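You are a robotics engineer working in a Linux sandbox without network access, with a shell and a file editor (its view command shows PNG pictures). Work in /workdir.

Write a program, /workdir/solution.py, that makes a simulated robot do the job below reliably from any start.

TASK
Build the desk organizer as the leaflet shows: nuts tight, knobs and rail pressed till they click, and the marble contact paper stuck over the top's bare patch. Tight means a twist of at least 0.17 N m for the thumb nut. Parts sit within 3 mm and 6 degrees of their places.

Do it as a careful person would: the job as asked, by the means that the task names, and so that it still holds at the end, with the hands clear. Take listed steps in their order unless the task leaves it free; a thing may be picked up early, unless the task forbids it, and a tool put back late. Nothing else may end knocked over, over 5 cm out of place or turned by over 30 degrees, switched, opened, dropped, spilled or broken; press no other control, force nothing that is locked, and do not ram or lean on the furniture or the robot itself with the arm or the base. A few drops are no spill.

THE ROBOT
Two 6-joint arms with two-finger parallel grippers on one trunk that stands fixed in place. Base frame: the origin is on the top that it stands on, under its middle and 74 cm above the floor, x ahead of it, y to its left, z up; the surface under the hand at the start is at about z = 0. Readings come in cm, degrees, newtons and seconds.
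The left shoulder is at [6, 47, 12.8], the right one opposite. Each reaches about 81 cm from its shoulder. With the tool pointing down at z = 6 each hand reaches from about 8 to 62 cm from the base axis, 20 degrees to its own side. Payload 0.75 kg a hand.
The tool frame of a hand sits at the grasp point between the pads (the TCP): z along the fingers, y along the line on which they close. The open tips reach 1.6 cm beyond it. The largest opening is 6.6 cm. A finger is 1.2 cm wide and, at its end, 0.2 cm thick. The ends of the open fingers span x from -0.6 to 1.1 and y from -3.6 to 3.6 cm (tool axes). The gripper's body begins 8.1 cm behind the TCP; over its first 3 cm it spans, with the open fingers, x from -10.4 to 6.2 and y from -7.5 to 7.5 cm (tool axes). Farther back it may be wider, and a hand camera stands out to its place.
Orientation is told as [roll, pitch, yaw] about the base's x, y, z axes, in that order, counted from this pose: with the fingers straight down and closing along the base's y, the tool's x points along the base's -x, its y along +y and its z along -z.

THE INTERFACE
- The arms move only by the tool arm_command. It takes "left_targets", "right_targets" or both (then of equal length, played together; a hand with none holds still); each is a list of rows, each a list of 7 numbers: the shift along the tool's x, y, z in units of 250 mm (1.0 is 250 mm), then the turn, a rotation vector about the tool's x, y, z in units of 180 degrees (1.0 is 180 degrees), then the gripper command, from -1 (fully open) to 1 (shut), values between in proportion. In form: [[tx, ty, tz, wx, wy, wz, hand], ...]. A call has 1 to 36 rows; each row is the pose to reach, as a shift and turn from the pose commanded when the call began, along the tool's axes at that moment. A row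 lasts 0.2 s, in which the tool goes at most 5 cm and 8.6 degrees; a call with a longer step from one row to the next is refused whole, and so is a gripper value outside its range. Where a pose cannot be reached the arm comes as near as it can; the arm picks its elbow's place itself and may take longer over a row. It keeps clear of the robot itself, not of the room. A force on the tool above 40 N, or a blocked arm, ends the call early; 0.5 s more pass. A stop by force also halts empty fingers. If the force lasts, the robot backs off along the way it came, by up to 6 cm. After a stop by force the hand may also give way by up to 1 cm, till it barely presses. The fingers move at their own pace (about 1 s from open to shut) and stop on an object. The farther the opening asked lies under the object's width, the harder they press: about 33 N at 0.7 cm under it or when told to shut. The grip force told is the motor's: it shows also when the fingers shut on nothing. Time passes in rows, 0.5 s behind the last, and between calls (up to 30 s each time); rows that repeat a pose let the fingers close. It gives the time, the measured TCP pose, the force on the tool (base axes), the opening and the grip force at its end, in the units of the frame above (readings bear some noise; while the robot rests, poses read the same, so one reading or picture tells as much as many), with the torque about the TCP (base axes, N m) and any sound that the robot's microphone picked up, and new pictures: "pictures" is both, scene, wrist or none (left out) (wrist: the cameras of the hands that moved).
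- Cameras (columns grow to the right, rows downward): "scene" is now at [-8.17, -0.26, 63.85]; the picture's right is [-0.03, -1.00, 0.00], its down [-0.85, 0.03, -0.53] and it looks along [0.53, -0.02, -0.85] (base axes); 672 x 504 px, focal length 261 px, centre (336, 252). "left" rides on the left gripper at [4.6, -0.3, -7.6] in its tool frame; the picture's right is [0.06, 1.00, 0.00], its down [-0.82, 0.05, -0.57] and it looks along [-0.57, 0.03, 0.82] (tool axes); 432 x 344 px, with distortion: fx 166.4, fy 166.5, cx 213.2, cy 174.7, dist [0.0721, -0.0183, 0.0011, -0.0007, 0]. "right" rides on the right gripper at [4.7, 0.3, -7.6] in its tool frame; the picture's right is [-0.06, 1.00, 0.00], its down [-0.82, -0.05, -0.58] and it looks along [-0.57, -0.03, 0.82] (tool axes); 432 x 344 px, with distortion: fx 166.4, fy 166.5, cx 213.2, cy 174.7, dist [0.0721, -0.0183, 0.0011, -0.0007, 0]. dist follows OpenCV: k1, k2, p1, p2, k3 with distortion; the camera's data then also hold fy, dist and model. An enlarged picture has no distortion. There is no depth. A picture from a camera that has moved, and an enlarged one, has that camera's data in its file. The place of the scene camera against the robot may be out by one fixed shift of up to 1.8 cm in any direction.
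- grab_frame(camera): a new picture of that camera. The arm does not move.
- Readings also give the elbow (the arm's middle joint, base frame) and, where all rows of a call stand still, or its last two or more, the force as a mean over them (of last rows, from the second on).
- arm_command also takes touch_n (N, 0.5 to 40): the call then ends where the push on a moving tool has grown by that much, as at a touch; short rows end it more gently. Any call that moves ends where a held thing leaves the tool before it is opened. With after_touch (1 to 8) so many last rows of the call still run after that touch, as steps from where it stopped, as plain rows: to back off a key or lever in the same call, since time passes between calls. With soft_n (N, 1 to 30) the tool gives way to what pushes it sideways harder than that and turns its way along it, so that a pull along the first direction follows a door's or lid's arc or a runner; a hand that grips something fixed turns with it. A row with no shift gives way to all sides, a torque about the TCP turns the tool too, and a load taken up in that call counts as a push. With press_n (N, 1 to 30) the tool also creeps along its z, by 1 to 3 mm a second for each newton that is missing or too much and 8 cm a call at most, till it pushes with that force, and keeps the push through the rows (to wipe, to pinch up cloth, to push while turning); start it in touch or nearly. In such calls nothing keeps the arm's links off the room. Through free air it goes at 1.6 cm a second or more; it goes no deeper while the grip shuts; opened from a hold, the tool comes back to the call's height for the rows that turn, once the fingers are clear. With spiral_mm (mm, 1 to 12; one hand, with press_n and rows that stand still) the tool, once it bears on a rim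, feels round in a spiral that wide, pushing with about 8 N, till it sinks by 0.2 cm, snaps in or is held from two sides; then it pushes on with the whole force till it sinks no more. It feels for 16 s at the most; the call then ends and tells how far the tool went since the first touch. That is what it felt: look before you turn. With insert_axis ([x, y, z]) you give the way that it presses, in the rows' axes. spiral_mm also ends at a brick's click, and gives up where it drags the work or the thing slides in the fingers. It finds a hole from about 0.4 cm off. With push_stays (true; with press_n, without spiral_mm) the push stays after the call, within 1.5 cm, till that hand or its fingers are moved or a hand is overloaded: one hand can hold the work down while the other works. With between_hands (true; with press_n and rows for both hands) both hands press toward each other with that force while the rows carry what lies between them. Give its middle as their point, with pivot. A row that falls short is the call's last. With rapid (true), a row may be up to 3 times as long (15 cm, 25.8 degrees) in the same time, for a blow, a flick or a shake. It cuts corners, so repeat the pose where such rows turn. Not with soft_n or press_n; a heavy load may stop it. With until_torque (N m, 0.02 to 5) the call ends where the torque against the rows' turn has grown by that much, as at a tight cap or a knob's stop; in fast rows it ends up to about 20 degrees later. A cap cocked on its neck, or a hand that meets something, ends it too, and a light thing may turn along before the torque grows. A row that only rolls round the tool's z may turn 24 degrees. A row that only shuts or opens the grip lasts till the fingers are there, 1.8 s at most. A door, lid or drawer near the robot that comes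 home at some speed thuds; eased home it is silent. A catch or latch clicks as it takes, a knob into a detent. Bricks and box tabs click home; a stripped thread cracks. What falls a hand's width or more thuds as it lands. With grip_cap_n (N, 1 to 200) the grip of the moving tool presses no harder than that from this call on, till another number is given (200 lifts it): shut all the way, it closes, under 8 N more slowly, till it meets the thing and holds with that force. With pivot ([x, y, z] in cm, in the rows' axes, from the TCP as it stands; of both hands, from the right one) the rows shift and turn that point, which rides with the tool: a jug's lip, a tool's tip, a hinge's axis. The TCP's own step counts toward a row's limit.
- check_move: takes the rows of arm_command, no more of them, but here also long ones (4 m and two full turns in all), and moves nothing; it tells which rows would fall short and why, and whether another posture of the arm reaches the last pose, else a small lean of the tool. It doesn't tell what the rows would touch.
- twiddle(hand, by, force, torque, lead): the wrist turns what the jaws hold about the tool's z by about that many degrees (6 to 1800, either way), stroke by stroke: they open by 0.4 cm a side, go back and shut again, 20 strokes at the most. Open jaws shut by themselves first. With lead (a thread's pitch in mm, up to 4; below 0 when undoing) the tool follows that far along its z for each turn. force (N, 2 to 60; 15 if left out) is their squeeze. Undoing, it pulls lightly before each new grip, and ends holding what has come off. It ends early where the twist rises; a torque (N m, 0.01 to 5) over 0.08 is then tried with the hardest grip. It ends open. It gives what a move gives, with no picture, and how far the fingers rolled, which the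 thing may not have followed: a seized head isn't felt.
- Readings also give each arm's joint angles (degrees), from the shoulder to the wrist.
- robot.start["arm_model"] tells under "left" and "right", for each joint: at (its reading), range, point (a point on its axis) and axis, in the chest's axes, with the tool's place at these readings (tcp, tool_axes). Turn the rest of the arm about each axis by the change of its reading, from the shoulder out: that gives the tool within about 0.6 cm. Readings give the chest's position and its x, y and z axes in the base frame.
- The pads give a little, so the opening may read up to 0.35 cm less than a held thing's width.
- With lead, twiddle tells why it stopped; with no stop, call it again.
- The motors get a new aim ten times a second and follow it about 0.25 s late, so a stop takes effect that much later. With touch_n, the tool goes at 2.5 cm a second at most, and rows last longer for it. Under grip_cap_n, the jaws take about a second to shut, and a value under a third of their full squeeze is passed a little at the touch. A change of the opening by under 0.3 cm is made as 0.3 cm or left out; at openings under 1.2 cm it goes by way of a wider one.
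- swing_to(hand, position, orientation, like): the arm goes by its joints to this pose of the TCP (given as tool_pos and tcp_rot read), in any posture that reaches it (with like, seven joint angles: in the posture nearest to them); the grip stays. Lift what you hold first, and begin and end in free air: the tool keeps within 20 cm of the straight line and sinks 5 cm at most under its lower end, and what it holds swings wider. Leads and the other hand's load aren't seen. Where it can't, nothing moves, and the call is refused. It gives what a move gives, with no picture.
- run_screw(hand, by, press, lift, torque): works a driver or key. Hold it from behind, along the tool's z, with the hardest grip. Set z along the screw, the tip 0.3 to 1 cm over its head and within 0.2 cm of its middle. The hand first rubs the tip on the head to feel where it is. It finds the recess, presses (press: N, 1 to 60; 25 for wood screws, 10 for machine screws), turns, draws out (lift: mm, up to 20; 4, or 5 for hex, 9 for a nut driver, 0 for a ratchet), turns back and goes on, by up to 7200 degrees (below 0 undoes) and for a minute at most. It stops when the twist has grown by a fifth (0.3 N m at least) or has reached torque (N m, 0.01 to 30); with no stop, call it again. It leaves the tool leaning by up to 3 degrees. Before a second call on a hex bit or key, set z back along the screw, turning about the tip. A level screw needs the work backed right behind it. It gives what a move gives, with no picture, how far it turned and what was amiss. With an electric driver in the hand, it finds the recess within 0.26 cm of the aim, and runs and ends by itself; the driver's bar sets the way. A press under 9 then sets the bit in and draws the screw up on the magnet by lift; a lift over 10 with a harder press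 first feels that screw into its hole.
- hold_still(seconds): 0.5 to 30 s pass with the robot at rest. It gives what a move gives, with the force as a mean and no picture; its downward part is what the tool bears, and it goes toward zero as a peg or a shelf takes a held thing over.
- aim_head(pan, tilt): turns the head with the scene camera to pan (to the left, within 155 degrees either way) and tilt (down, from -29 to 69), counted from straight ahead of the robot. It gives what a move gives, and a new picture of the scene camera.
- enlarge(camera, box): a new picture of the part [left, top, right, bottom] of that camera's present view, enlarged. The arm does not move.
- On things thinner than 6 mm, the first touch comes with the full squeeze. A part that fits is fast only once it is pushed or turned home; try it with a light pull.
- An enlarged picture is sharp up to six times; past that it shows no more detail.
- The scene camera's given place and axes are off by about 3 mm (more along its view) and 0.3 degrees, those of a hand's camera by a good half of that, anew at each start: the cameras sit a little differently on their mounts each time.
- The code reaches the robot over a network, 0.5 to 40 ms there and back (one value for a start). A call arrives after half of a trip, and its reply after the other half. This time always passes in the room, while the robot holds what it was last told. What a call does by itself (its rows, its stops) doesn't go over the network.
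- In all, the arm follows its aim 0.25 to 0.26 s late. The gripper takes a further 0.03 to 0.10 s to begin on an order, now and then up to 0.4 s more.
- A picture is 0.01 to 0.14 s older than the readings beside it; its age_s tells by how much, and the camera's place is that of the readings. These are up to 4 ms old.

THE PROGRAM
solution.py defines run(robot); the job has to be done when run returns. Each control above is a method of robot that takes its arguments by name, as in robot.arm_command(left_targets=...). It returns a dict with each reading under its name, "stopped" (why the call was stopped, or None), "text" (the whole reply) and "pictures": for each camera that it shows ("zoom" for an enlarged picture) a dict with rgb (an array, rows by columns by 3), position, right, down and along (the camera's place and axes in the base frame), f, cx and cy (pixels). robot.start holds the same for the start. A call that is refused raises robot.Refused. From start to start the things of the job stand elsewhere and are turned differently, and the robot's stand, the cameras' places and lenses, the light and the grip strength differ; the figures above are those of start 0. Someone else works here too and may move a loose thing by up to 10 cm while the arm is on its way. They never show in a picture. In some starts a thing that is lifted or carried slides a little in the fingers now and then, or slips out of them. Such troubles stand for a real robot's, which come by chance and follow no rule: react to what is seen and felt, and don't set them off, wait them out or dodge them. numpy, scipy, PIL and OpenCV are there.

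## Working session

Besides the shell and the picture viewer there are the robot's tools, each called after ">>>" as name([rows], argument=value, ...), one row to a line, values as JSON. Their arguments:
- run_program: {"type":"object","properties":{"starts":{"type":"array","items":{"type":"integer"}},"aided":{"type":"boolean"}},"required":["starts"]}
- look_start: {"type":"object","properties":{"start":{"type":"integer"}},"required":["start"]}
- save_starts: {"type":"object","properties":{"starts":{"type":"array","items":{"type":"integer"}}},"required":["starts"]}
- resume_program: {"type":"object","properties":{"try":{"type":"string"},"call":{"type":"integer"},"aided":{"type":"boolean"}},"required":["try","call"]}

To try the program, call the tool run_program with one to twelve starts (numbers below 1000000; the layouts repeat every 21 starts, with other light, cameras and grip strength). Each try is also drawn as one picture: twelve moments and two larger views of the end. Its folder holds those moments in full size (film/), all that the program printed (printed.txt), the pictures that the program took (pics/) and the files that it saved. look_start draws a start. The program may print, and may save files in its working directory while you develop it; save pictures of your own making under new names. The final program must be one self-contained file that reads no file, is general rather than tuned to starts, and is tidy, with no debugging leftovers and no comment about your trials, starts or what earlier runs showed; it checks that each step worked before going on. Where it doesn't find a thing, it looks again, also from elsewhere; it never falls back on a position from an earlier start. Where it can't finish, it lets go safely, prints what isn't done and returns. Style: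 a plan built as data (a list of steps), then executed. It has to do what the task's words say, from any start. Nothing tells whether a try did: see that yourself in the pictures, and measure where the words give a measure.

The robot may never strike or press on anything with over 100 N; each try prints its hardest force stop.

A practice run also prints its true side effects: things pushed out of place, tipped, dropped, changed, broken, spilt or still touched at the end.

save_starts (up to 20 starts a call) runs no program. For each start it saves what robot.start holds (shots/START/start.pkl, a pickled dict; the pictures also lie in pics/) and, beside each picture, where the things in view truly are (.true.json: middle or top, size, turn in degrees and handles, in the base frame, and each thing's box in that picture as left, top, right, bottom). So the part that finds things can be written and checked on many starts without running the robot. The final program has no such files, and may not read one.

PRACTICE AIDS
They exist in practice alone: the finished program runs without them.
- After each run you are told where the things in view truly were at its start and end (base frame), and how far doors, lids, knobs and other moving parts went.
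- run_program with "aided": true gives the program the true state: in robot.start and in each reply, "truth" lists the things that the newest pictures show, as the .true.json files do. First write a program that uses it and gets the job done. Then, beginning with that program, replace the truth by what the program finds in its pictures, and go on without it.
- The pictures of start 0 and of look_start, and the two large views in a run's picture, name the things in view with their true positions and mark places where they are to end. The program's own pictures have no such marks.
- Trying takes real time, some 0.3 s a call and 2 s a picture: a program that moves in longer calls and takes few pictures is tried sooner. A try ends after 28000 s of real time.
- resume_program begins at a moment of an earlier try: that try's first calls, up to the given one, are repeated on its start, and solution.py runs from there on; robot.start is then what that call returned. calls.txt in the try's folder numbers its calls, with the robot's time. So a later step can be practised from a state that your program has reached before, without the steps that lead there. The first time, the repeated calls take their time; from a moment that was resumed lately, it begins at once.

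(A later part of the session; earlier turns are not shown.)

View /workdir/m1.png

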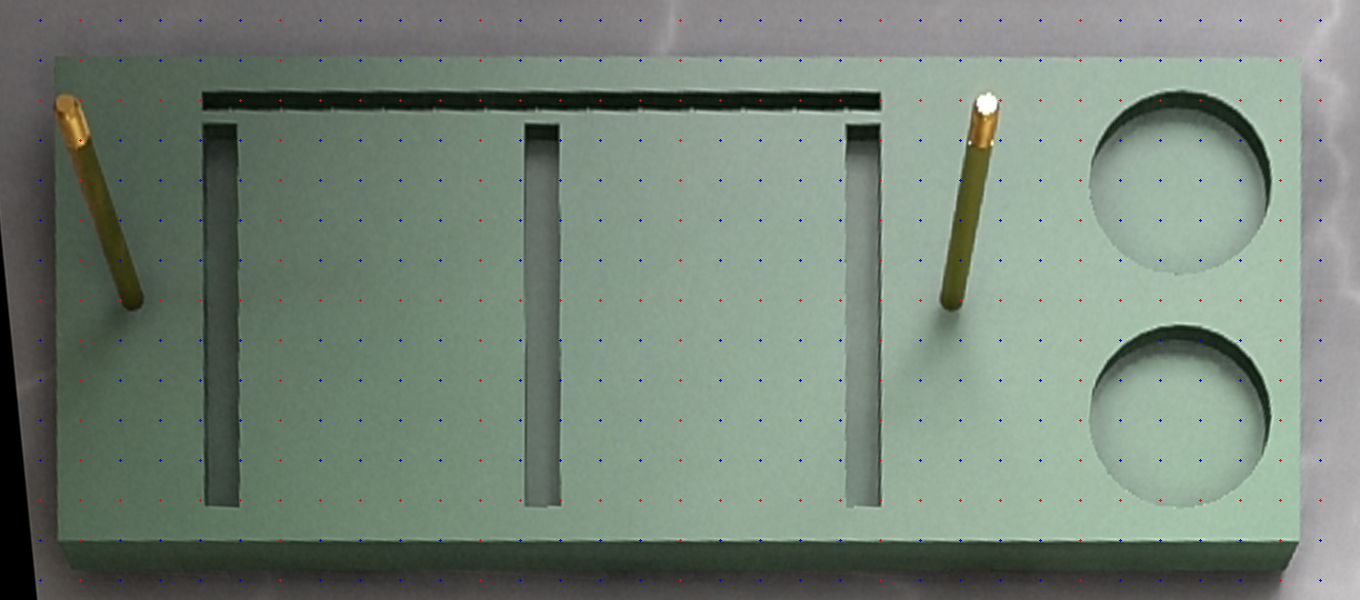

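View /workdir/m2.png

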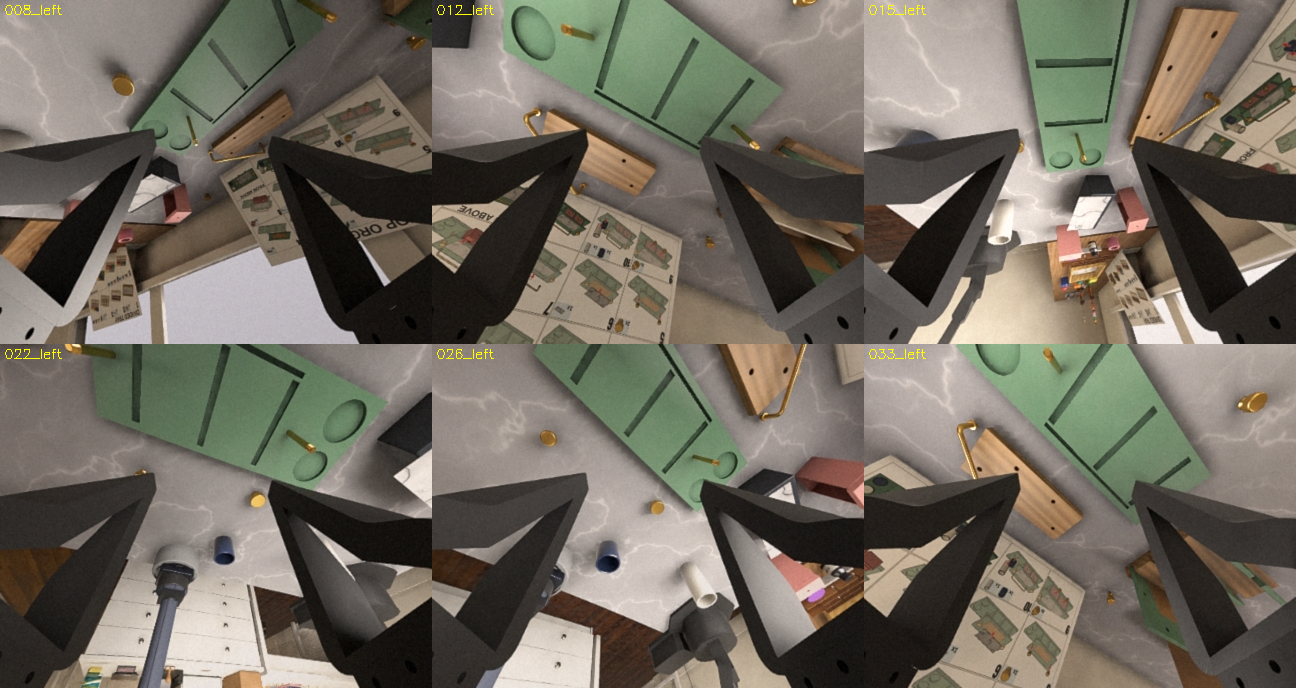

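```bash
cd /workdir; cat > src/a_geom.py <<'E'
import itertools
from dataclasses import dataclass, field

import cv2
import numpy as np
from scipy.spatial.transform import Rotation

cv2.setNumThreads(1)

# ----------------------------------------------------------------------------
# Geometry. Lengths are in cm, angles in degrees, poses are 4 x 4 matrices.
# ----------------------------------------------------------------------------

EX, EY, EZ = np.eye(3)
TOOL_DOWN = np.diag([-1.0, 1.0, -1.0, 1.0])
norm = np.linalg.norm


def unit(v):
    v = np.asarray(v, float)
    return v / np.maximum(norm(v, axis=-1, keepdims=True), 1e-12)


def wrap(angle, period=360.0):
    return (angle + period / 2) % period - period / 2


def rotation(rotvec):
    return cv2.Rodrigues(np.radians(np.asarray(rotvec, float)))[0]


def rotvec_of(matrix):
    return Rotation.from_matrix(matrix[:3, :3]).as_rotvec(degrees=True)


def pose(position=(0, 0, 0), axes=None):
    out = np.eye(4)
    out[:3, 3] = position
    if axes is not None:
        out[:3, :3] = axes[:3, :3]
    return out


def shift(x=0.0, y=0.0, z=0.0):
    return pose((x, y, z))


def turn(axis, angle):
    return pose(axes=rotation(np.asarray(axis, float) * angle))


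def turn_about(point, axis, angle):
    return pose(point) @ turn(axis, angle) @ pose(-np.asarray(point, float))


def flat_pose(x, y, yaw, z=0.0):
    return shift(x, y, z) @ turn(EZ, yaw)


def frame(position, z_axis, y_axis):
    """The pose with this z axis and its y axis as near as can be to y_axis."""
    z = unit(z_axis)
    x = unit(np.cross(y_axis, z))
    return pose(position, np.column_stack([x, np.cross(z, x), z]))


def inv(T):
    return pose(-T[:3, :3].T @ T[:3, 3], T[:3, :3].T)


def apply(T, points):
    return np.asarray(points, float) @ T[:3, :3].T + T[:3, 3]


def yaw_of(T):
    return float(np.degrees(np.arctan2(T[1, 0], T[0, 0])))


def angle_between(a, b):
    return float(np.degrees(np.arccos(np.clip(unit(a) @ unit(b), -1, 1))))


def twist(six):
    """The pose of a shift and a rotation vector."""
    return pose(six[:3], rotation(six[3:]))


def twist_of(T):
    return np.concatenate([T[:3, 3], rotvec_of(T)])


def gap(A, B):
    """Distance and angle between two poses."""
    six = twist_of(inv(A) @ B)
    return float(norm(six[:3])), float(norm(six[3:]))


def blend(A, B, share):
    return A @ twist(share * twist_of(inv(A) @ B))


def lifted(T, height):
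    return shift(z=height) @ T


class Kinematics:
    """Forward and inverse kinematics of one arm, from the robot's own arm model."""

    JOINTS = [0, 1, 3, 4, 5, 6]

    def __init__(self, model, chest):
        self.at = np.array(model["at"], float)[self.JOINTS]
        self.limits = np.array(model["range"], float)[self.JOINTS]
        self.points = np.array(model["point"], float)[self.JOINTS] + chest
        self.axes = unit(np.array(model["axis"], float)[self.JOINTS])
        self.tool = pose(np.array(model["tcp"]) + chest,
                         Rotation.from_matrix(np.array(model["tool_axes"], float).T).as_matrix())
        self.tool, self.points, self.axes = self.chain(np.zeros(6))
        self.at = np.zeros(6)

    def chain(self, q):
        """The tool's pose, and a point on each joint's axis and its direction."""
        T, points, axes = np.eye(4), [], []
        for point, axis, angle in zip(self.points, self.axes, q - self.at):
            points.append(T[:3, :3] @ point + T[:3, 3])
            axes.append(T[:3, :3] @ axis)
            R = rotation(axis * angle)
            T = T @ pose(point - R @ point, R)
        return T @ self.tool, np.array(points), np.array(axes)

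    def forward(self, q):
        return self.chain(q)[0]

    def jacobian(self, q):
        """Shift (cm) and turn (degrees) of the tool in base axes for a degree at each joint."""
        T, points, axes = self.chain(q)
        return np.vstack([np.radians(np.cross(axes, T[:3, 3] - points)).T, axes.T])
E
cat > dev/k.py <<'E'
import sys,pickle;sys.path.insert(0,'src')
from a_geom import *
np.set_printoptions(precision=3,suppress=True,linewidth=150)
for s in (0,5):
  d=pickle.load(open(f'shots/{s}/start.pkl','rb'))
  for h in('left','right'):
    K=Kinematics(d['arm_model'][h],np.array(d['chest position']))
    print(K.tool[:3].T.ravel());print(np.hstack([K.points,K.axes]))
L=pickle.load(open('runs/005_start0/log.pkl','rb'))
d=L[0][3];K=Kinematics(d['arm_model']['left'],np.array(d['chest position']))
for n,tag,k,r,t in L:
    if n=='grab_frame' and k['camera']=='left': print(r.keys());break
for n,tag,k,r,t in L[:40]:
    if n=='hold_still':
        T=pose(r['left_tool_pos'],Rotation.from_euler('xyz',r['left_tcp_rot'],degrees=True).as_matrix())@TOOL_DOWN
        print(twist_of(inv(T)@K.forward(np.array(r['left_joint angles'])[K.JOINTS])))
E
python3 dev/k.py
```

```text
[ 1.    -0.001  0.001  0.001  1.    -0.    -0.001  0.     1.    11.958 46.995 92.772]
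[[ 6.01  46.99   7.99   0.     0.    -1.   ]
 [ 6.01  46.99  12.79   0.     1.     0.   ]
 [11.966 46.987 42.793  0.     1.    -0.   ]
 [11.969 46.995 62.794 -0.    -0.    -1.   ]
 [11.965 46.991 72.797  0.     1.    -0.   ]
 [11.968 46.987 83.28   0.    -0.    -1.   ]]
[  1.      0.001   0.001  -0.001   1.      0.     -0.001  -0.      1.     11.945 -47.01   92.776]
[[  6.01  -47.01    7.99    0.      0.      1.   ]
 [  6.01  -47.01   12.79    0.      1.      0.   ]
 [ 11.962 -47.013  42.794   0.      1.      0.   ]
 [ 11.964 -47.01   62.791  -0.     -0.      1.   ]
 [ 11.955 -47.01   72.801  -0.      1.      0.   ]
 [ 11.961 -47.006  83.274  -0.     -0.      1.   ]]
[ 1.    -0.001  0.001  0.001  1.     0.    -0.001 -0.     1.    11.937 46.996 92.771]
[[ 6.    47.     7.99   0.     0.    -1.   ]
 [ 6.    47.    12.79  -0.     1.     0.   ]
 [11.952 47.003 42.793 -0.     1.     0.   ]
 [11.951 46.999 62.792  0.     0.    -1.   ]
 [11.946 47.002 72.796 -0.     1.     0.   ]
 [11.945 47.003 83.279  0.     0.    -1.   ]]
[  1.      0.001   0.001  -0.001   1.      0.     -0.001  -0.      1.     11.952 -47.004  92.778]
[[  6.    -47.      7.99    0.      0.      1.   ]
 [  6.    -47.     12.79    0.      1.      0.   ]
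 [ 11.958 -47.002  42.796   0.      1.     -0.   ]
 [ 11.96  -46.996  62.793  -0.      0.      1.   ]
 [ 11.956 -47.004  72.794   0.      1.      0.   ]
 [ 11.954 -47.001  83.276  -0.      0.      1.   ]]
dict_keys(['stopped', 'text', 'taken', 'truth', 'pictures'])
[ 0.027 -0.038  0.039 -0.029  0.032  0.074]
[ 0.024 -0.018  0.005  0.034  0.066  0.007]
[-0.038 -0.004 -0.016 -0.064 -0.031  0.037]
[-0.07   0.009  0.025  0.02  -0.084  0.026]
[-0.005  0.054  0.025  0.073 -0.021  0.013]
[-0.002 -0.026 -0.023  0.036 -0.005 -0.025]
[-0.006  0.02   0.052 -0.065 -0.008 -0.079]
[-0.012 -0.02   0.004 -0.014  0.055 -0.031]
[-0.037  0.026  0.013 -0.037  0.043 -0.017]
[ 0.006 -0.007  0.036 -0.064  0.034  0.087]
[-0.01  -0.035  0.044  0.038  0.052 -0.036]
```

```bash
cd /workdir; python3 - <<'E'
s=open('src/a_geom.py').read()
s=s[:s.index('class Kinematics')]+'''class Kinematics:
    """Forward and inverse kinematics of one arm, sized from the robot's own arm model."""

    JOINTS = [0, 1, 3, 4, 5, 6]

    def __init__(self, model, chest):
        points = np.array(model["point"], float)[self.JOINTS] + chest
        at = np.array(model["at"], float)[self.JOINTS]
        upper = points[2] - points[1]
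        self.limits = np.array(model["range"], float)[self.JOINTS]
        self.sense = float(np.sign(model["axis"][0][2]))
        self.shoulder = points[1]
        self.upper = norm(upper)
        self.crank = np.degrees(np.arctan2(upper @ turn(EZ, self.sense * at[0])[:3, 0], upper[2])) - at[1]
        self.fore = norm(points[4] - points[2])
        self.hand = norm(np.array(model["tcp"]) + chest - points[4])

    def chain(self, q):
        """The tool's pose, and a point on each joint's axis and its direction."""
        waist = rotation(EZ * self.sense * q[0])
        fore = waist @ rotation(EY * (q[1] + q[2]))
        wrist = fore @ rotation(EZ * self.sense * q[3]) @ rotation(EY * q[4])
        elbow = self.shoulder + self.upper * (waist @ rotation(EY * (q[1] + self.crank)))[:, 2]
        centre = elbow + self.fore * fore[:, 2]
        tool = pose(centre + self.hand * wrist[:, 2], wrist @ rotation(EZ * self.sense * q[5]))
        points = [self.shoulder, self.shoulder, elbow, centre, centre, centre]
        axes = [self.sense * EZ, waist[:, 1], waist[:, 1],
                self.sense * fore[:, 2], wrist[:, 1], self.sense * wrist[:, 2]]
        return tool, np.array(points), np.array(axes)

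    def forward(self, q):
        return self.chain(q)[0]

    def jacobian(self, q):
        """Shift and turn of the tool, in base axes, for a degree at each joint."""
        tool, points, axes = self.chain(q)
        return np.vstack([np.radians(np.cross(axes, tool[:3, 3] - points)).T, axes.T])

    def postures(self, T, margin=0.0):
        """All sets of joint angles that reach a pose, at least margin inside their ranges."""
        reach = T[:3, 3] - self.hand * T[:3, 2] - self.shoulder
        bend = (reach @ reach - self.upper ** 2 - self.fore ** 2) / (2 * self.upper * self.fore)
        if abs(bend) >= 1:
            return []
        bend = np.arccos(bend)
        heading = np.degrees(np.arctan2(reach[1], reach[0]))
        lean = np.degrees(np.arctan2(np.hypot(reach[0], reach[1]), reach[2])
                          - np.arctan2(self.fore * np.sin(bend), self.upper + self.fore * np.cos(bend)))
        bend = np.degrees(bend)
        W = (rotation(EZ * heading) @ rotation(EY * (lean + bend))).T @ T[:3, :3]
        roll, pitch, spin = np.degrees([np.arctan2(W[1, 2], W[0, 2]), np.arccos(np.clip(W[2, 2], -1, 1)),
                                        np.arctan2(W[2, 1], -W[2, 0])])
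        found = []
        for flip in (0.0, 180.0):
            q = np.array([self.sense * heading, lean - self.crank, bend + self.crank,
                          self.sense * wrap(roll + flip), -pitch if flip else pitch, self.sense * wrap(spin + flip)])
            if self.slack(q) >= margin:
                found.append(q)
        return found

    def nearest(self, T, q, margin=-30.0):
        """The joint angles for a pose that lie nearest to q, or None."""
        return min(self.postures(T, margin), key=lambda p: norm(p - q), default=None)

    def slack(self, q):
        return float(np.minimum(q - self.limits[:, 0], self.limits[:, 1] - q).min())
'''
open('src/a_geom.py','w').write(s)
E
cat > dev/col.py <<'E'
import sys,pickle,json;sys.path.insert(0,'src')
from a_geom import *
np.set_printoptions(precision=2,suppress=True,linewidth=200)
rows=[]
for s in range(20):
    d=pickle.load(open(f'shots/{s}/start.pkl','rb'));im=d['pictures']['scene']['rgb']
    T=json.load(open(f'shots/{s}/pics/000_scene.true.json'))['things']
    tab=np.median(im[290:380,200:480].reshape(-1,3),0)
    row=[]
    for nm in ['organizer base','top panel','back panel','little drawer','tall cup','short cup','marble contact paper','thumb nut','drawer knob','brass rail']:
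        t=[t for t in T if t['name']==nm and 'box' in t]
        if t:
            l,u,r,b=t[0]['box'];c=im[max(u-3,0):b+3,max(l-3,0):r+3]
        else: c=np.zeros((4,4,3),np.uint8)
        row.append(cv2.resize(c,(64,64),interpolation=cv2.INTER_CUBIC))
    rows.append(np.hstack(row))
    p=d['pictures']
    Tl=pose(d['left_tool_pos'],Rotation.from_euler('xyz',d['left_tcp_rot'],degrees=True).as_matrix())@TOOL_DOWN
    C=inv(Tl)@pose(p['left']['position'],np.array([p['left'][k] for k in('right','down','along')]).T)
    print(s,tab,p['scene']['f'],p['scene']['position'],p['left']['f'],C[:3,3],C[:3,2],d['chest position'],[t['foot_top_z'][0] for t in T if t['name']=='organizer base'])
cv2.imwrite('m.png',np.hstack([np.vstack(rows[:10]),np.vstack(rows[10:])])[...,::-1])
E
python3 dev/col.py
```

```text
0 [158.5 156.  156. ] 261.1 [-8.17 -0.26 63.85] 166.4 [ 4.73 -0.39 -7.6 ] [-0.57  0.03  0.82] [0.01, -0.01, 12.79] [0.0]
1 [116. 123. 120.] 339.2 [-8.23  0.11 63.8 ] 166.4 [ 4.54 -0.35 -7.56] [-0.57  0.04  0.82] [-0.01, 0.0, 12.8] [0.0]
2 [132. 128. 121.] 261.6 [-7.99 -0.15 64.04] 166.4 [ 4.58 -0.21 -7.58] [-0.57  0.03  0.82] [-0.02, 0.01, 12.8] [0.0]
3 [81. 82. 77.] 298.6 [-7.6  -0.5  64.49] 166.4 [ 4.55 -0.24 -7.61] [-0.57  0.03  0.82] [0.02, -0.0, 12.8] [0.0]
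4 [107. 113. 118.] 318.5 [-7.37 -0.96 64.8 ] 166.4 [ 4.53 -0.3  -7.58] [-0.57  0.03  0.82] [0.0, -0.02, 12.8] [0.0]
5 [143. 137. 132.] 329.2 [-7.83 -0.78 64.25] 166.4 [ 4.67 -0.14 -7.57] [-0.57  0.03  0.82] [0.0, 0.0, 12.79] [0.0]
6 [162. 154. 148.] 263.8 [-8.95 -0.54 63.17] 166.4 [ 4.53 -0.2  -7.62] [-0.57  0.04  0.82] [-0.02, 0.01, 12.8] [0.0]
7 [148.5 155.  166. ] 260.7 [-8.38 -1.23 63.75] 166.4 [ 4.67 -0.38 -7.59] [-0.58  0.03  0.82] [-0.0, 0.0, 12.8] [0.0]
8 [135. 131. 125.] 269.7 [-7.42 -0.57 64.71] 166.4 [ 4.72 -0.4  -7.61] [-0.57  0.03  0.82] [0.01, 0.0, 12.8] [0.0]
9 [78. 81. 73.] 314.6 [-7.06 -0.43 65.15] 166.4 [ 4.64 -0.38 -7.6 ] [-0.58  0.04  0.82] [-0.0, 0.0, 12.8] [0.0]
10 [143. 135. 123.] 298.6 [-7.31  0.24 64.82] 166.4 [ 4.61 -0.17 -7.6 ] [-0.57  0.04  0.82] [-0.01, -0.01, 12.79] [0.0]
11 [82. 84. 78.] 284.4 [-8.1  -0.2  63.92] 166.4 [ 4.73 -0.16 -7.59] [-0.57  0.04  0.82] [0.01, 0.02, 12.8] [0.0]
12 [120. 115. 115.] 324.0 [-7.82  0.46 64.24] 166.4 [ 4.73 -0.4  -7.6 ] [-0.57  0.04  0.82] [0.01, -0.0, 12.82] [0.0]
13 [150. 160. 148.] 299.7 [-7.24 -0.76 64.95] 166.4 [ 4.59 -0.38 -7.59] [-0.57  0.03  0.82] [0.01, 0.0, 12.8] [0.0]
14 [135. 131. 128.] 346.9 [-8.01 -0.95 64.07] 166.4 [ 4.7  -0.2  -7.58] [-0.57  0.04  0.82] [0.02, 0.0, 12.81] [0.0]
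15 [154. 107.  82.] 298.8 [-7.92 -0.78 64.15] 166.4 [ 4.64 -0.4  -7.61] [-0.57  0.03  0.82] [-0.0, -0.01, 12.81] [0.0]
16 [162. 164. 167.] 320.7 [-8.76 -0.17 63.3 ] 166.4 [ 4.55 -0.23 -7.57] [-0.57  0.03  0.82] [-0.0, 0.01, 12.79] [0.0]
17 [132. 147. 142.] 287.9 [-7.63 -0.49 64.44] 166.4 [ 4.5  -0.29 -7.59] [-0.57  0.04  0.82] [0.0, 0.01, 12.8] [0.0]
18 [130. 123. 115.] 320.3 [-8.75  0.25 63.32] 166.4 [ 4.56 -0.22 -7.6 ] [-0.57  0.04  0.82] [0.01, 0.0, 12.78] [0.0]
19 [163. 155. 155.] 267.2 [-8.08 -0.32 63.94] 166.4 [ 4.5  -0.32 -7.59] [-0.57  0.03  0.82] [-0.01, -0.01, 12.81] [0.0]
```

View /workdir/m.png

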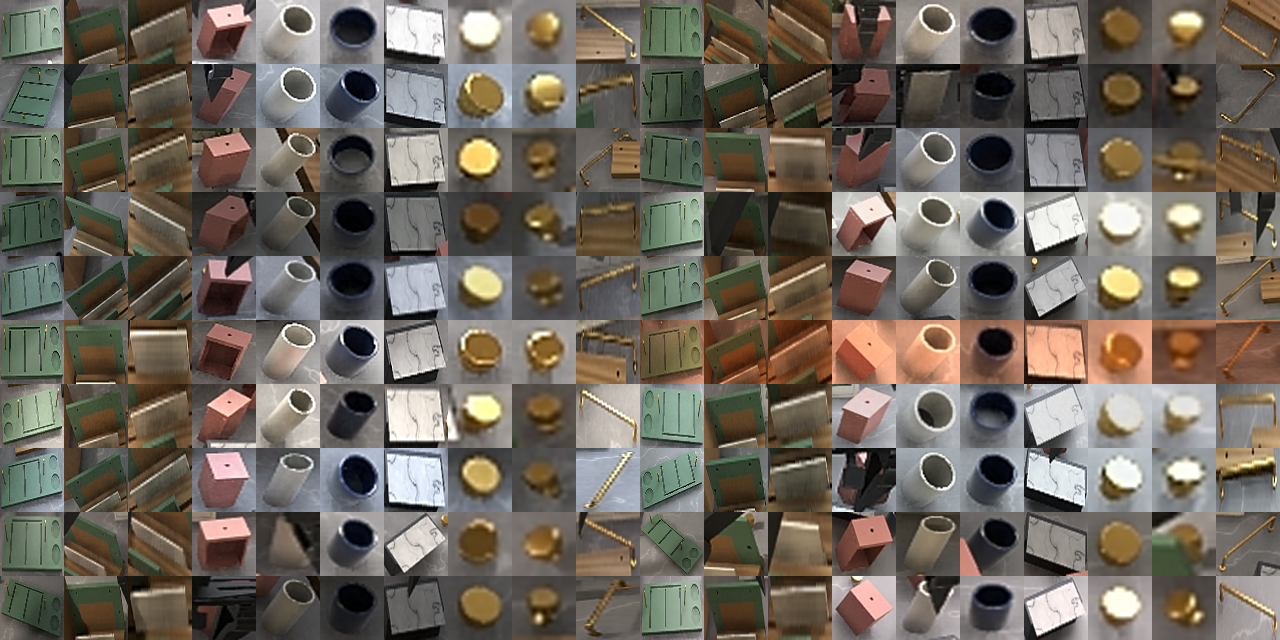

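```bash
cd /workdir; cat > src/b_vision.py <<'E'
from a_geom import *


# ----------------------------------------------------------------------------
# Seeing: pictures with their cameras, shapes made of edges, and the fit of one to the other.
# ----------------------------------------------------------------------------

def camera_pose(picture):
    axes = np.column_stack([picture["right"], picture["down"], picture["along"]])
    return pose(picture["position"], Rotation.from_matrix(axes).as_matrix())


class View:
    """A picture without distortion, and the pose of its camera as well as it is known."""

    def __init__(self, picture, camera, white=(1.0, 1.0, 1.0)):
        self.pose = camera
        self.f = float(picture["f"])
        self.centre = np.array([picture["cx"], picture["cy"]]) - 0.5
        self.rgb = picture["rgb"]
        if "dist" in picture:
            lens = np.array([[self.f, 0, self.centre[0]], [0, self.f, self.centre[1]], [0, 0, 1]])
            self.rgb = cv2.undistort(self.rgb, lens, np.asarray(picture["dist"], float))
        self.size = np.array(self.rgb.shape[1::-1])
        self.white = np.float32(white)
        self.masked = None
        self._log = None

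    @property
    def log(self):
        """Logarithm of the white-balanced picture."""
        if self._log is None:
            self._log = np.log(cv2.GaussianBlur(self.rgb.astype(np.float32), (0, 0), 0.7) / self.white + 8)
        return self._log

    def pixels(self, seen):
        """Pixels of points that are given in the camera's frame."""
        return self.centre + self.f * seen[..., :2] / np.maximum(seen[..., 2:], 0.2)

    def project(self, points):
        return self.pixels(apply(inv(self.pose), points))

    def rays(self, pixels):
        flat = (np.asarray(pixels, float) - self.centre) / self.f
        return np.concatenate([flat, np.ones_like(flat[..., :1])], axis=-1) @ self.pose[:3, :3].T

    def on_level(self, pixels, height):
        rays = self.rays(pixels)
        return self.pose[:3, 3] + rays * (height - self.pose[2, 3]) / np.minimum(rays[..., 2:], -1e-3)

    def holds(self, pixels, border=0):
        return np.all((pixels >= border) & (pixels <= self.size - 1 - border), axis=-1)


def sample(image, pixels):
    pixels = np.asarray(pixels, np.float32)
    grid = pixels.reshape(len(pixels), -1, 2)
    values = cv2.remap(image, grid, None, cv2.INTER_LINEAR, borderMode=cv2.BORDER_REPLICATE)
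    return values.reshape(pixels.shape[:-1] + image.shape[2:])


def behind_boxes(points, eye, boxes):
    """Which points are hidden from the eye by any of the boxes (pose, half sizes)."""
    hidden = np.zeros(len(points), bool)
    for place, half in boxes:
        back = inv(place)
        start = apply(back, eye)
        way = apply(back, points) - start
        way[np.abs(way) < 1e-9] = 1e-9
        a, b = (-half - start) / way, (half - start) / way
        enter, leave = np.minimum(a, b).max(axis=1), np.maximum(a, b).min(axis=1)
        hidden |= (enter < leave) & (leave > 0) & (enter < 1)
    return hidden


class Shape:
    """The edges by which a part is recognised, and the boxes by which it hides others."""

    def __init__(self, spacing=0.4):
        self.spacing = spacing
        self.rows = np.zeros((0, 4, 3))
        self.rods = []
        self.boxes = []

    def add(self, points, tangents, face_a, face_b):
        self.rows = np.concatenate([self.rows, np.stack(np.broadcast_arrays(points, tangents, face_a, face_b), 1)])
        return self

    def steps(self, length):
        count = max(2, int(round(length / self.spacing)))
        return ((np.arange(count) + 0.5) / count)[:, None]

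    def line(self, a, b, face_a, face_b):
        a, b = np.array(a, float), np.array(b, float)
        return self.add(a + self.steps(norm(b - a)) * (b - a), unit(b - a), face_a, face_b)

    def rectangle(self, place, width, height):
        """An outline that lies in a face, which looks along the z axis of place."""
        corners = apply(place, np.array([[-1, -1, 0], [1, -1, 0], [1, 1, 0], [-1, 1, 0]]) * [width / 2, height / 2, 0])
        for k in range(4):
            self.line(corners[k - 1], corners[k], place[:3, 2], place[:3, 2])
        return self

    def circle(self, place, radius, rim=False):
        """A circle in a face; a rim is also seen from the side."""
        angles = 2 * np.pi * self.steps(max(2 * np.pi * radius, 16 * self.spacing))
        out = np.cos(angles) * place[:3, 0] + np.sin(angles) * place[:3, 1]
        return self.add(place[:3, 3] + radius * out, np.cross(place[:3, 2], out), place[:3, 2],
                        out if rim else place[:3, 2])

    def rod(self, a, b, radius, end_radius=None):
        self.rods.append((np.array(a, float), np.array(b, float), radius, end_radius or radius))
        return self

    def solid(self, centre, size):
        self.boxes.append((pose(centre), np.array(size, float) / 2))
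        return self

    def box(self, centre, size):
        half = np.diag(size) / 2
        for k, s, t in itertools.product(range(3), (-1, 1), (-1, 1)):
            middle = centre + s * half[k - 1] + t * half[k - 2]
            self.line(middle - half[k], middle + half[k], s * unit(half[k - 1]), t * unit(half[k - 2]))
        return self.solid(centre, size)

    def blocks(self, place, margin=0.1):
        return [(place @ box, half + margin) for box, half in self.boxes]

    def outline(self, eye):
        """Points and tangents of the edges in sight, and the way out where an edge bounds the part."""
        points, tangents, face_a, face_b = self.rows.transpose(1, 0, 2)
        sight = unit(eye - points)
        a, b = (sight * face_a).sum(1), (sight * face_b).sum(1)
        keep = (np.maximum(a, b) > 0.02) & ((np.minimum(a, b) <= 0) | (np.minimum(a, b) > 0.08))
        outward = (face_a + face_b) * (np.minimum(a, b) <= 0)[:, None]
        parts = [(points[keep], tangents[keep], outward[keep])]
        for start, end, radius, end_radius in self.rods:
            axis, share = unit(end - start), self.steps(norm(end - start))
            across = eye - start - axis * (axis @ (eye - start))
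            level = radius + (end_radius - radius) * (axis @ (eye - start)) / norm(end - start)
            near = level / max(norm(across), 1e-6)
            for side in (-1, 1) if abs(near) < 0.9 else ():
                out = near * unit(across) + side * np.sqrt(1 - near ** 2) * np.cross(axis, unit(across))
                first, last = start + radius * out, end + end_radius * out
                parts.append(np.broadcast_arrays(first + share * (last - first), unit(last - first), out))
        points, tangents, outward = (np.concatenate(column) for column in zip(*parts))
        keep = ~behind_boxes(points, eye, self.blocks(np.eye(4), -0.02))
        return points[keep], tangents[keep], outward[keep]


@dataclass
class Sighting:
    """One shape in one view. place and camera give their poses from the numbers being fitted."""
    view: View
    shape: Shape
    place: object
    camera: object = None
    blocks: list = field(default_factory=list)
    colour: object = None
    weight: float = 1.0
    count: int = 0
    support: float = 0.0

    def relative(self, x):
        return inv(self.camera(x) if self.camera else self.view.pose) @ self.place(x)

    def search(self, x, reach):
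        """Looks for edges across the outline, up to reach pixels to either side of it."""
        view, T = self.view, self.relative(x)
        eye = inv(T)[:3, 3]
        points, tangents, outward = self.shape.outline(eye)
        seen = apply(T, points)
        pixels = view.pixels(seen)
        along = view.pixels(apply(T, points + 0.01 * tangents)) - pixels
        keep = view.holds(pixels, 4) & (seen[:, 2] > 1) & (norm(along, axis=1) > 0.002 * view.f / seen[:, 2])
        keep &= ~behind_boxes(apply(self.place(x), points), apply(self.place(x), eye), self.blocks)
        if view.masked is not None and keep.any():
            keep &= sample(view.masked, pixels) == 0
        self.points, self.origins, self.count = points[keep], pixels[keep], int(keep.sum())
        if not self.count:
            return
        along = unit(along[keep])
        self.normals = along[:, ::-1] * [1, -1]
        side = np.sign(((view.pixels(apply(T, self.points + 0.01 * outward[keep])) - self.origins)
                        * self.normals).sum(1).round(7))
        self.normals[side < 0] *= -1
        offsets = np.arange(-reach - 3, reach + 3.1, 0.5 if reach < 8 else 1.0)
        lines = self.origins[:, None] + offsets[:, None] * self.normals[:, None]
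        profile = np.mean([sample(view.log, lines + k * along[:, None]) for k in (-1.5, 0, 1.5)], axis=0)
        slope = np.gradient(profile, offsets, axis=1)
        grey = slope.mean(axis=2, keepdims=True)
        steep = np.sqrt(grey[..., 0] ** 2 + 3 * ((slope - grey) ** 2).sum(axis=2))
        before, after = np.roll(steep, 1, axis=1), np.roll(steep, -1, axis=1)
        strength = np.tanh(steep / 0.06) * (steep > 0.012) * (steep >= before) * (steep > after)
        strength *= (np.abs(offsets) <= reach) * (0.4 + 0.6 * steep / (steep.max(axis=1, keepdims=True) + 1e-9))
        if self.colour:
            match, step = self.colour(profile), int(2.5 / (offsets[1] - offsets[0]))
            inner, outer = np.roll(match, step, axis=1), np.roll(match, -step, axis=1)
            strength *= np.where(side[:, None] == 0, np.maximum(inner, outer), inner * (1 - 0.5 * outer))
        best = np.argsort(-strength, axis=1)[:, :5]
        peak = offsets + (offsets[1] - offsets[0]) * (before - after) / np.minimum(2 * (before + after - 2 * steep), -1e-9)
        self.offsets = np.clip(np.take_along_axis(peak, best, 1), -reach - 1, reach + 1)
        self.strength = np.take_along_axis(strength, best, 1)

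    def equations(self, x, blur):
        """Normal equations that draw the outline to the nearest edges found."""
        if not self.count:
            self.support = 0.0
            return 0.0, 0.0

        def across(numbers):
            return ((self.view.pixels(apply(self.relative(numbers), self.points)) - self.origins) * self.normals).sum(1)

        now = across(x)
        jacobian = np.column_stack([(across(x + step) - now) / 1e-3 for step in 1e-3 * np.eye(len(x))])
        misses = self.offsets - now[:, None]
        odds = self.strength * np.exp(-0.5 * (misses / blur) ** 2)
        self.miss = (odds ** 2 * misses).sum(1) / ((odds ** 2).sum(1) + 1e-30)
        self.trust = odds.max(1) / (odds.max(1) + 0.08)
        self.support = float(np.mean(self.trust > 0.4))
        weighted = jacobian * (self.weight * self.trust / (4 * blur ** 2))[:, None]
        return weighted.T @ jacobian, weighted.T @ self.miss


def fit(sightings, spread, reaches=(12, 5, 3), start=None):
    """The numbers, expected within spread of zero, at which the shapes lie on their edges; and how well they are known."""
    prior = np.diag(1 / np.square(np.asarray(spread, float)))
    x = np.zeros(len(prior)) if start is None else np.array(start, float)
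    for reach in reaches:
        for sighting in sightings:
            sighting.search(x, reach)
        for blur in np.geomspace(0.6 * reach, max(0.25 * reach, 0.8), 4):
            equations = [sighting.equations(x, blur) for sighting in sightings]
            information = sum(e[0] for e in equations) + 0 * prior
            x = x + np.linalg.solve(information + prior, sum(e[1] for e in equations) - prior @ x)
    return x, information


def best_shift(view, shape, place, reach, blocks=(), colour=None):
    """The shift in pixels that lays a shape's outline best on the picture's edges."""
    sighting = Sighting(view, shape, lambda x: place, blocks=list(blocks), colour=colour)
    sighting.search(np.zeros(1), int(1.42 * reach))
    if not sighting.count:
        return np.zeros(2)
    step = max(1.5, reach / 14)
    grid = np.arange(-reach, reach + 0.1, step)
    shifts = np.stack(np.meshgrid(grid, grid), -1).reshape(-1, 2)
    some = slice(None, None, 1 + sighting.count // 150)
    misses = sighting.offsets[some] - (shifts @ sighting.normals[some].T)[..., None]
    score = (sighting.strength[some] / (1 + (misses / (1.5 * step)) ** 2)).max(axis=2).sum(axis=1)
    return shifts[np.argmax(score)]


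def ramp(value, low, high):
    return np.clip((value - low) / (high - low), 0, 1)


def green(log):
    return ramp(np.minimum(log[..., 1] - log[..., 0], 1.3 * (log[..., 1] - log[..., 2])), 0.04, 0.12)
E
cat > dev/util.py <<'E'
import sys,pickle,json,glob,os;sys.path.insert(0,'/workdir/src')
from b_vision import *
np.set_printoptions(precision=3,suppress=True,linewidth=200)
def tool(r,h): return pose(r[h+'_tool_pos'],Rotation.from_euler('xyz',r[h+'_tcp_rot'],degrees=True).as_matrix())@TOOL_DOWN
def draw(ss,x,sc=1,im=None,gain=1):
    v=ss[0].view
    if im is None: im=cv2.resize(np.clip(v.rgb[...,::-1]*float(gain),0,255).astype(np.uint8),None,fx=sc,fy=sc,interpolation=cv2.INTER_CUBIC).copy()
    for s in ss:
        if not s.count: continue
        uv=(v.pixels(apply(s.relative(x),s.points))+.5)*sc-.5
        for p,t in zip(uv,s.trust): cv2.circle(im,tuple(int(round(a*16)) for a in p),12,(255,255,0) if t>.4 else (0,0,255),-1,cv2.LINE_AA,4)
    return im
def mont(ims,cols,W=None,fn='/workdir/m.png'):
    W=W or 1344//cols; H=int(W*.78)
    out=np.zeros((H*((len(ims)+cols-1)//cols),W*cols,3),np.uint8)
    for k,i in enumerate(ims):
        s=min(H/i.shape[0],W/i.shape[1]); i=cv2.resize(i,None,fx=s,fy=s,interpolation=cv2.INTER_AREA if s<1 else cv2.INTER_CUBIC)[:H,:W]
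        out[k//cols*H:k//cols*H+i.shape[0],k%cols*W:k%cols*W+i.shape[1]]=i
    cv2.imwrite(fn,out)
def label(im,t):
    im=np.ascontiguousarray(im);s=im.shape[1]/600
    cv2.putText(im,t,(4,int(22*s)),0,0.7*s,(0,0,0),4);cv2.putText(im,t,(4,int(22*s)),0,0.7*s,(0,255,255),2 if s>.8 else 1);return im
E
cat > dev/cal1.py <<'E'
from util import *
import time
def base_shape(h=1.2,sx=-3.5,pitch=8.0,sy=-0.4,sw=.88,sl=9.48,by=4.9,bw=.48,cx=12.5,cy=2.9,cr=2.26,st=10.2,sr=.28):
    S=Shape(0.5).box(np.array([0,0,h/2]),[31,12,h])
    for k in(-1,0,1): S.rectangle(shift(sx+k*pitch,sy,h),sw,sl)
    S.rectangle(shift(sx,by,h),16.88,bw)
    for k in(-1,1):
        S.circle(shift(cx,k*cy,h),cr); S.rod([sx+k*st,0,h+.3],[sx+k*st,0,8.2],sr)
    return S
if __name__=='__main__':
  B=base_shape();OUT={}
  for s in (0,2,12):
    L=pickle.load(open(f'runs/005_start{s}/log.pkl','rb'))
    t=[t for t in L[0][3]['truth'] if t['name']=='organizer base'][0];TB=flat_pose(*t['centre'][:2],t['yaw'])
    ims=[];rec=[]
    for n,tag,k,r,_ in L[1:]:
        if 'left_tool_pos' in r: last=r
        for cam,p in r['pictures'].items():
            if cam=='scene': continue
            v=View(p,camera_pose(p)); t0=time.time()
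            if cam!='zoom':
                m=np.zeros(v.rgb.shape[:2],np.uint8)
                cv2.fillPoly(m,[np.array([[0,125],[165,120],[165,160],[90,344],[0,344]]),np.array([[432,135],[258,128],[258,160],[330,344],[432,344]])],1);v.masked=m
            d=best_shift(v,B,TB,30,colour=green)
            C0=v.pose.copy()
            a=unit(apply(inv(C0),TB[:3,3]));b=unit(np.r_[(v.project(TB[:3,3])+d-v.centre)/v.f,1])
            S=Sighting(v,B,lambda x:TB,lambda x:C0@twist(x),colour=green)
            x,I=fit([S],[1.5]*3+[6]*3,(12,8,5,3,2),np.r_[0,0,0,np.degrees(np.cross(b,a))])
            if cam=='zoom': print(s,'scene',x,S.support);ims.append(draw([S],x));continue
            T=tool(last,cam);E=twist_of(inv(T)@C0@twist(x)@inv(C0)@T)
            if s==0 and tag=='cal':print(cam,tag,E,round(S.support,2),S.count,np.sqrt(np.diag(np.linalg.inv(I)))[[0,2,3,5]],np.array(last[cam+'_joint angles'])[[0,1,3,4,5,6]].round())
            rec.append(dict(cam=cam,tag=tag,T=T,C0=C0,x=x,I=I,sup=S.support,E=E,r={k:v for k,v in last.items() if k.startswith(cam)}))
            if tag=='cal':ims.append(draw([S],x,1.5))
    OUT[s]=dict(rec=rec,model=L[0][3]['arm_model'],TB=TB)
    if s==0: mont(ims[:9],3)
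  print(time.time()-t0)
  pickle.dump(OUT,open('dev/cal1.pkl','wb'))
E
python3 dev/cal1.py
```

```text
0 scene [ 0.048 -0.53   0.972 -0.298  0.983  0.065] 0.8970588235294118
left cal [-0.029 -0.318  0.377  1.279 -0.532  0.939] 0.85 432 [0.238 0.098 0.45  0.263] [ 81.  19.  71. -27.  85.  39.]
left cal [ 0.81   0.439  0.475  2.37  -2.474  1.246] 0.91 341 [0.138 0.095 0.487 0.174] [57. 34. 49.  0. 95. 85.]
left cal [-0.327 -0.358  0.471 -0.269 -1.451  0.877] 0.95 346 [0.323 0.072 0.34  0.494] [ 63.  14.  80.  -4.  71. -25.]
left cal [-1.445 -0.248  0.843 -2.092  2.581  0.967] 0.86 343 [0.113 0.129 0.509 0.168] [  60.   30.   56.    5.   95. -100.]
left cal [-0.764 -0.455  0.558 -1.501 -0.826  0.892] 0.95 255 [0.281 0.212 0.782 0.377] [ 72.  19.  69. -13.  86. -63.]
left cal [-1.06  -0.45   0.985 -1.018  3.854  0.83 ] 0.94 294 [0.137 0.163 0.656 0.212] [ 56.  42.  34.   2. 101. 101.]
left cal [-0.325  0.227  0.534  1.567  0.058  0.985] 0.93 389 [0.174 0.144 0.631 0.129] [46. 13. 85. 20. 71. 73.]
left cal [ 0.064  0.113  0.479  1.628 -0.842  0.992] 0.86 367 [0.124 0.125 0.566 0.177] [58. 15. 80.  1. 71. 54.]
left cal [-0.632 -0.3    0.636 -1.645 -0.266  1.123] 0.95 336 [0.241 0.206 0.823 0.335] [ 57.  31.  46.   9.  99. -85.]
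left cal [-0.159  0.22   0.704  1.646  0.109  1.281] 0.92 367 [0.187 0.181 0.81  0.253] [ 48.  44.  30.  15. 112.  90.]
left cal [ 0.036  0.106  0.473  1.562 -0.68   0.955] 0.87 415 [0.125 0.137 0.552 0.171] [57. 14. 80.  1. 71. 54.]
right cal [ 0.512 -0.327  0.973  1.925  4.118  0.042] 0.87 399 [0.292 0.063 0.277 0.569] [ 51.   8.  90.  19.  65. -50.]
right cal [-0.205 -0.392  0.908  5.067  1.112  1.434] 0.95 376 [0.29  0.131 0.672 0.499] [56. 20. 64. 11. 82.  3.]
right cal [-0.433 -0.186  0.988  3.151 -3.444  0.669] 0.99 306 [0.18  0.212 0.96  0.164] [47. 20. 76. 18. 72. 67.]
right cal [-0.43   0.581  0.317  3.155 -3.483  0.255] 0.86 461 [0.123 0.064 0.315 0.15 ] [ 76.  19.  76. -24.  72.  60.]
right cal [ 0.431 -0.421  0.935  1.703  4.745  1.235] 0.9 420 [0.359 0.084 0.341 0.579] [ 51.  17.  72.  14.  82. -58.]
right cal [ 0.461 -0.74   0.353 -1.329  4.522  0.934] 0.9 428 [0.158 0.217 0.701 0.228] [ 77.  20.  70. -16.  81. -93.]
right cal [-0.385  0.353  0.475  2.533 -2.608 -0.814] 0.89 516 [0.115 0.05  0.278 0.149] [ 73.   6.  97. -20.  55.  60.]
right cal [-0.057  0.748  0.387 -0.796 -3.899  0.611] 0.97 348 [0.361 0.123 0.699 0.314] [ 67.  10.  83.  -9.  73. 120.]
right cal [-0.385 -0.015  0.661  3.971 -1.359 -0.224] 0.91 462 [0.13  0.067 0.359 0.196] [68. 11. 85. -6. 63. 36.]
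2 scene [-1.904 -0.072  0.036 -0.276  0.377 -0.205] 0.9007352941176471
12 scene [ 1.105 -1.145  0.772 -0.347  0.301 -0.293] 0.9197530864197531
0.043097496032714844
```

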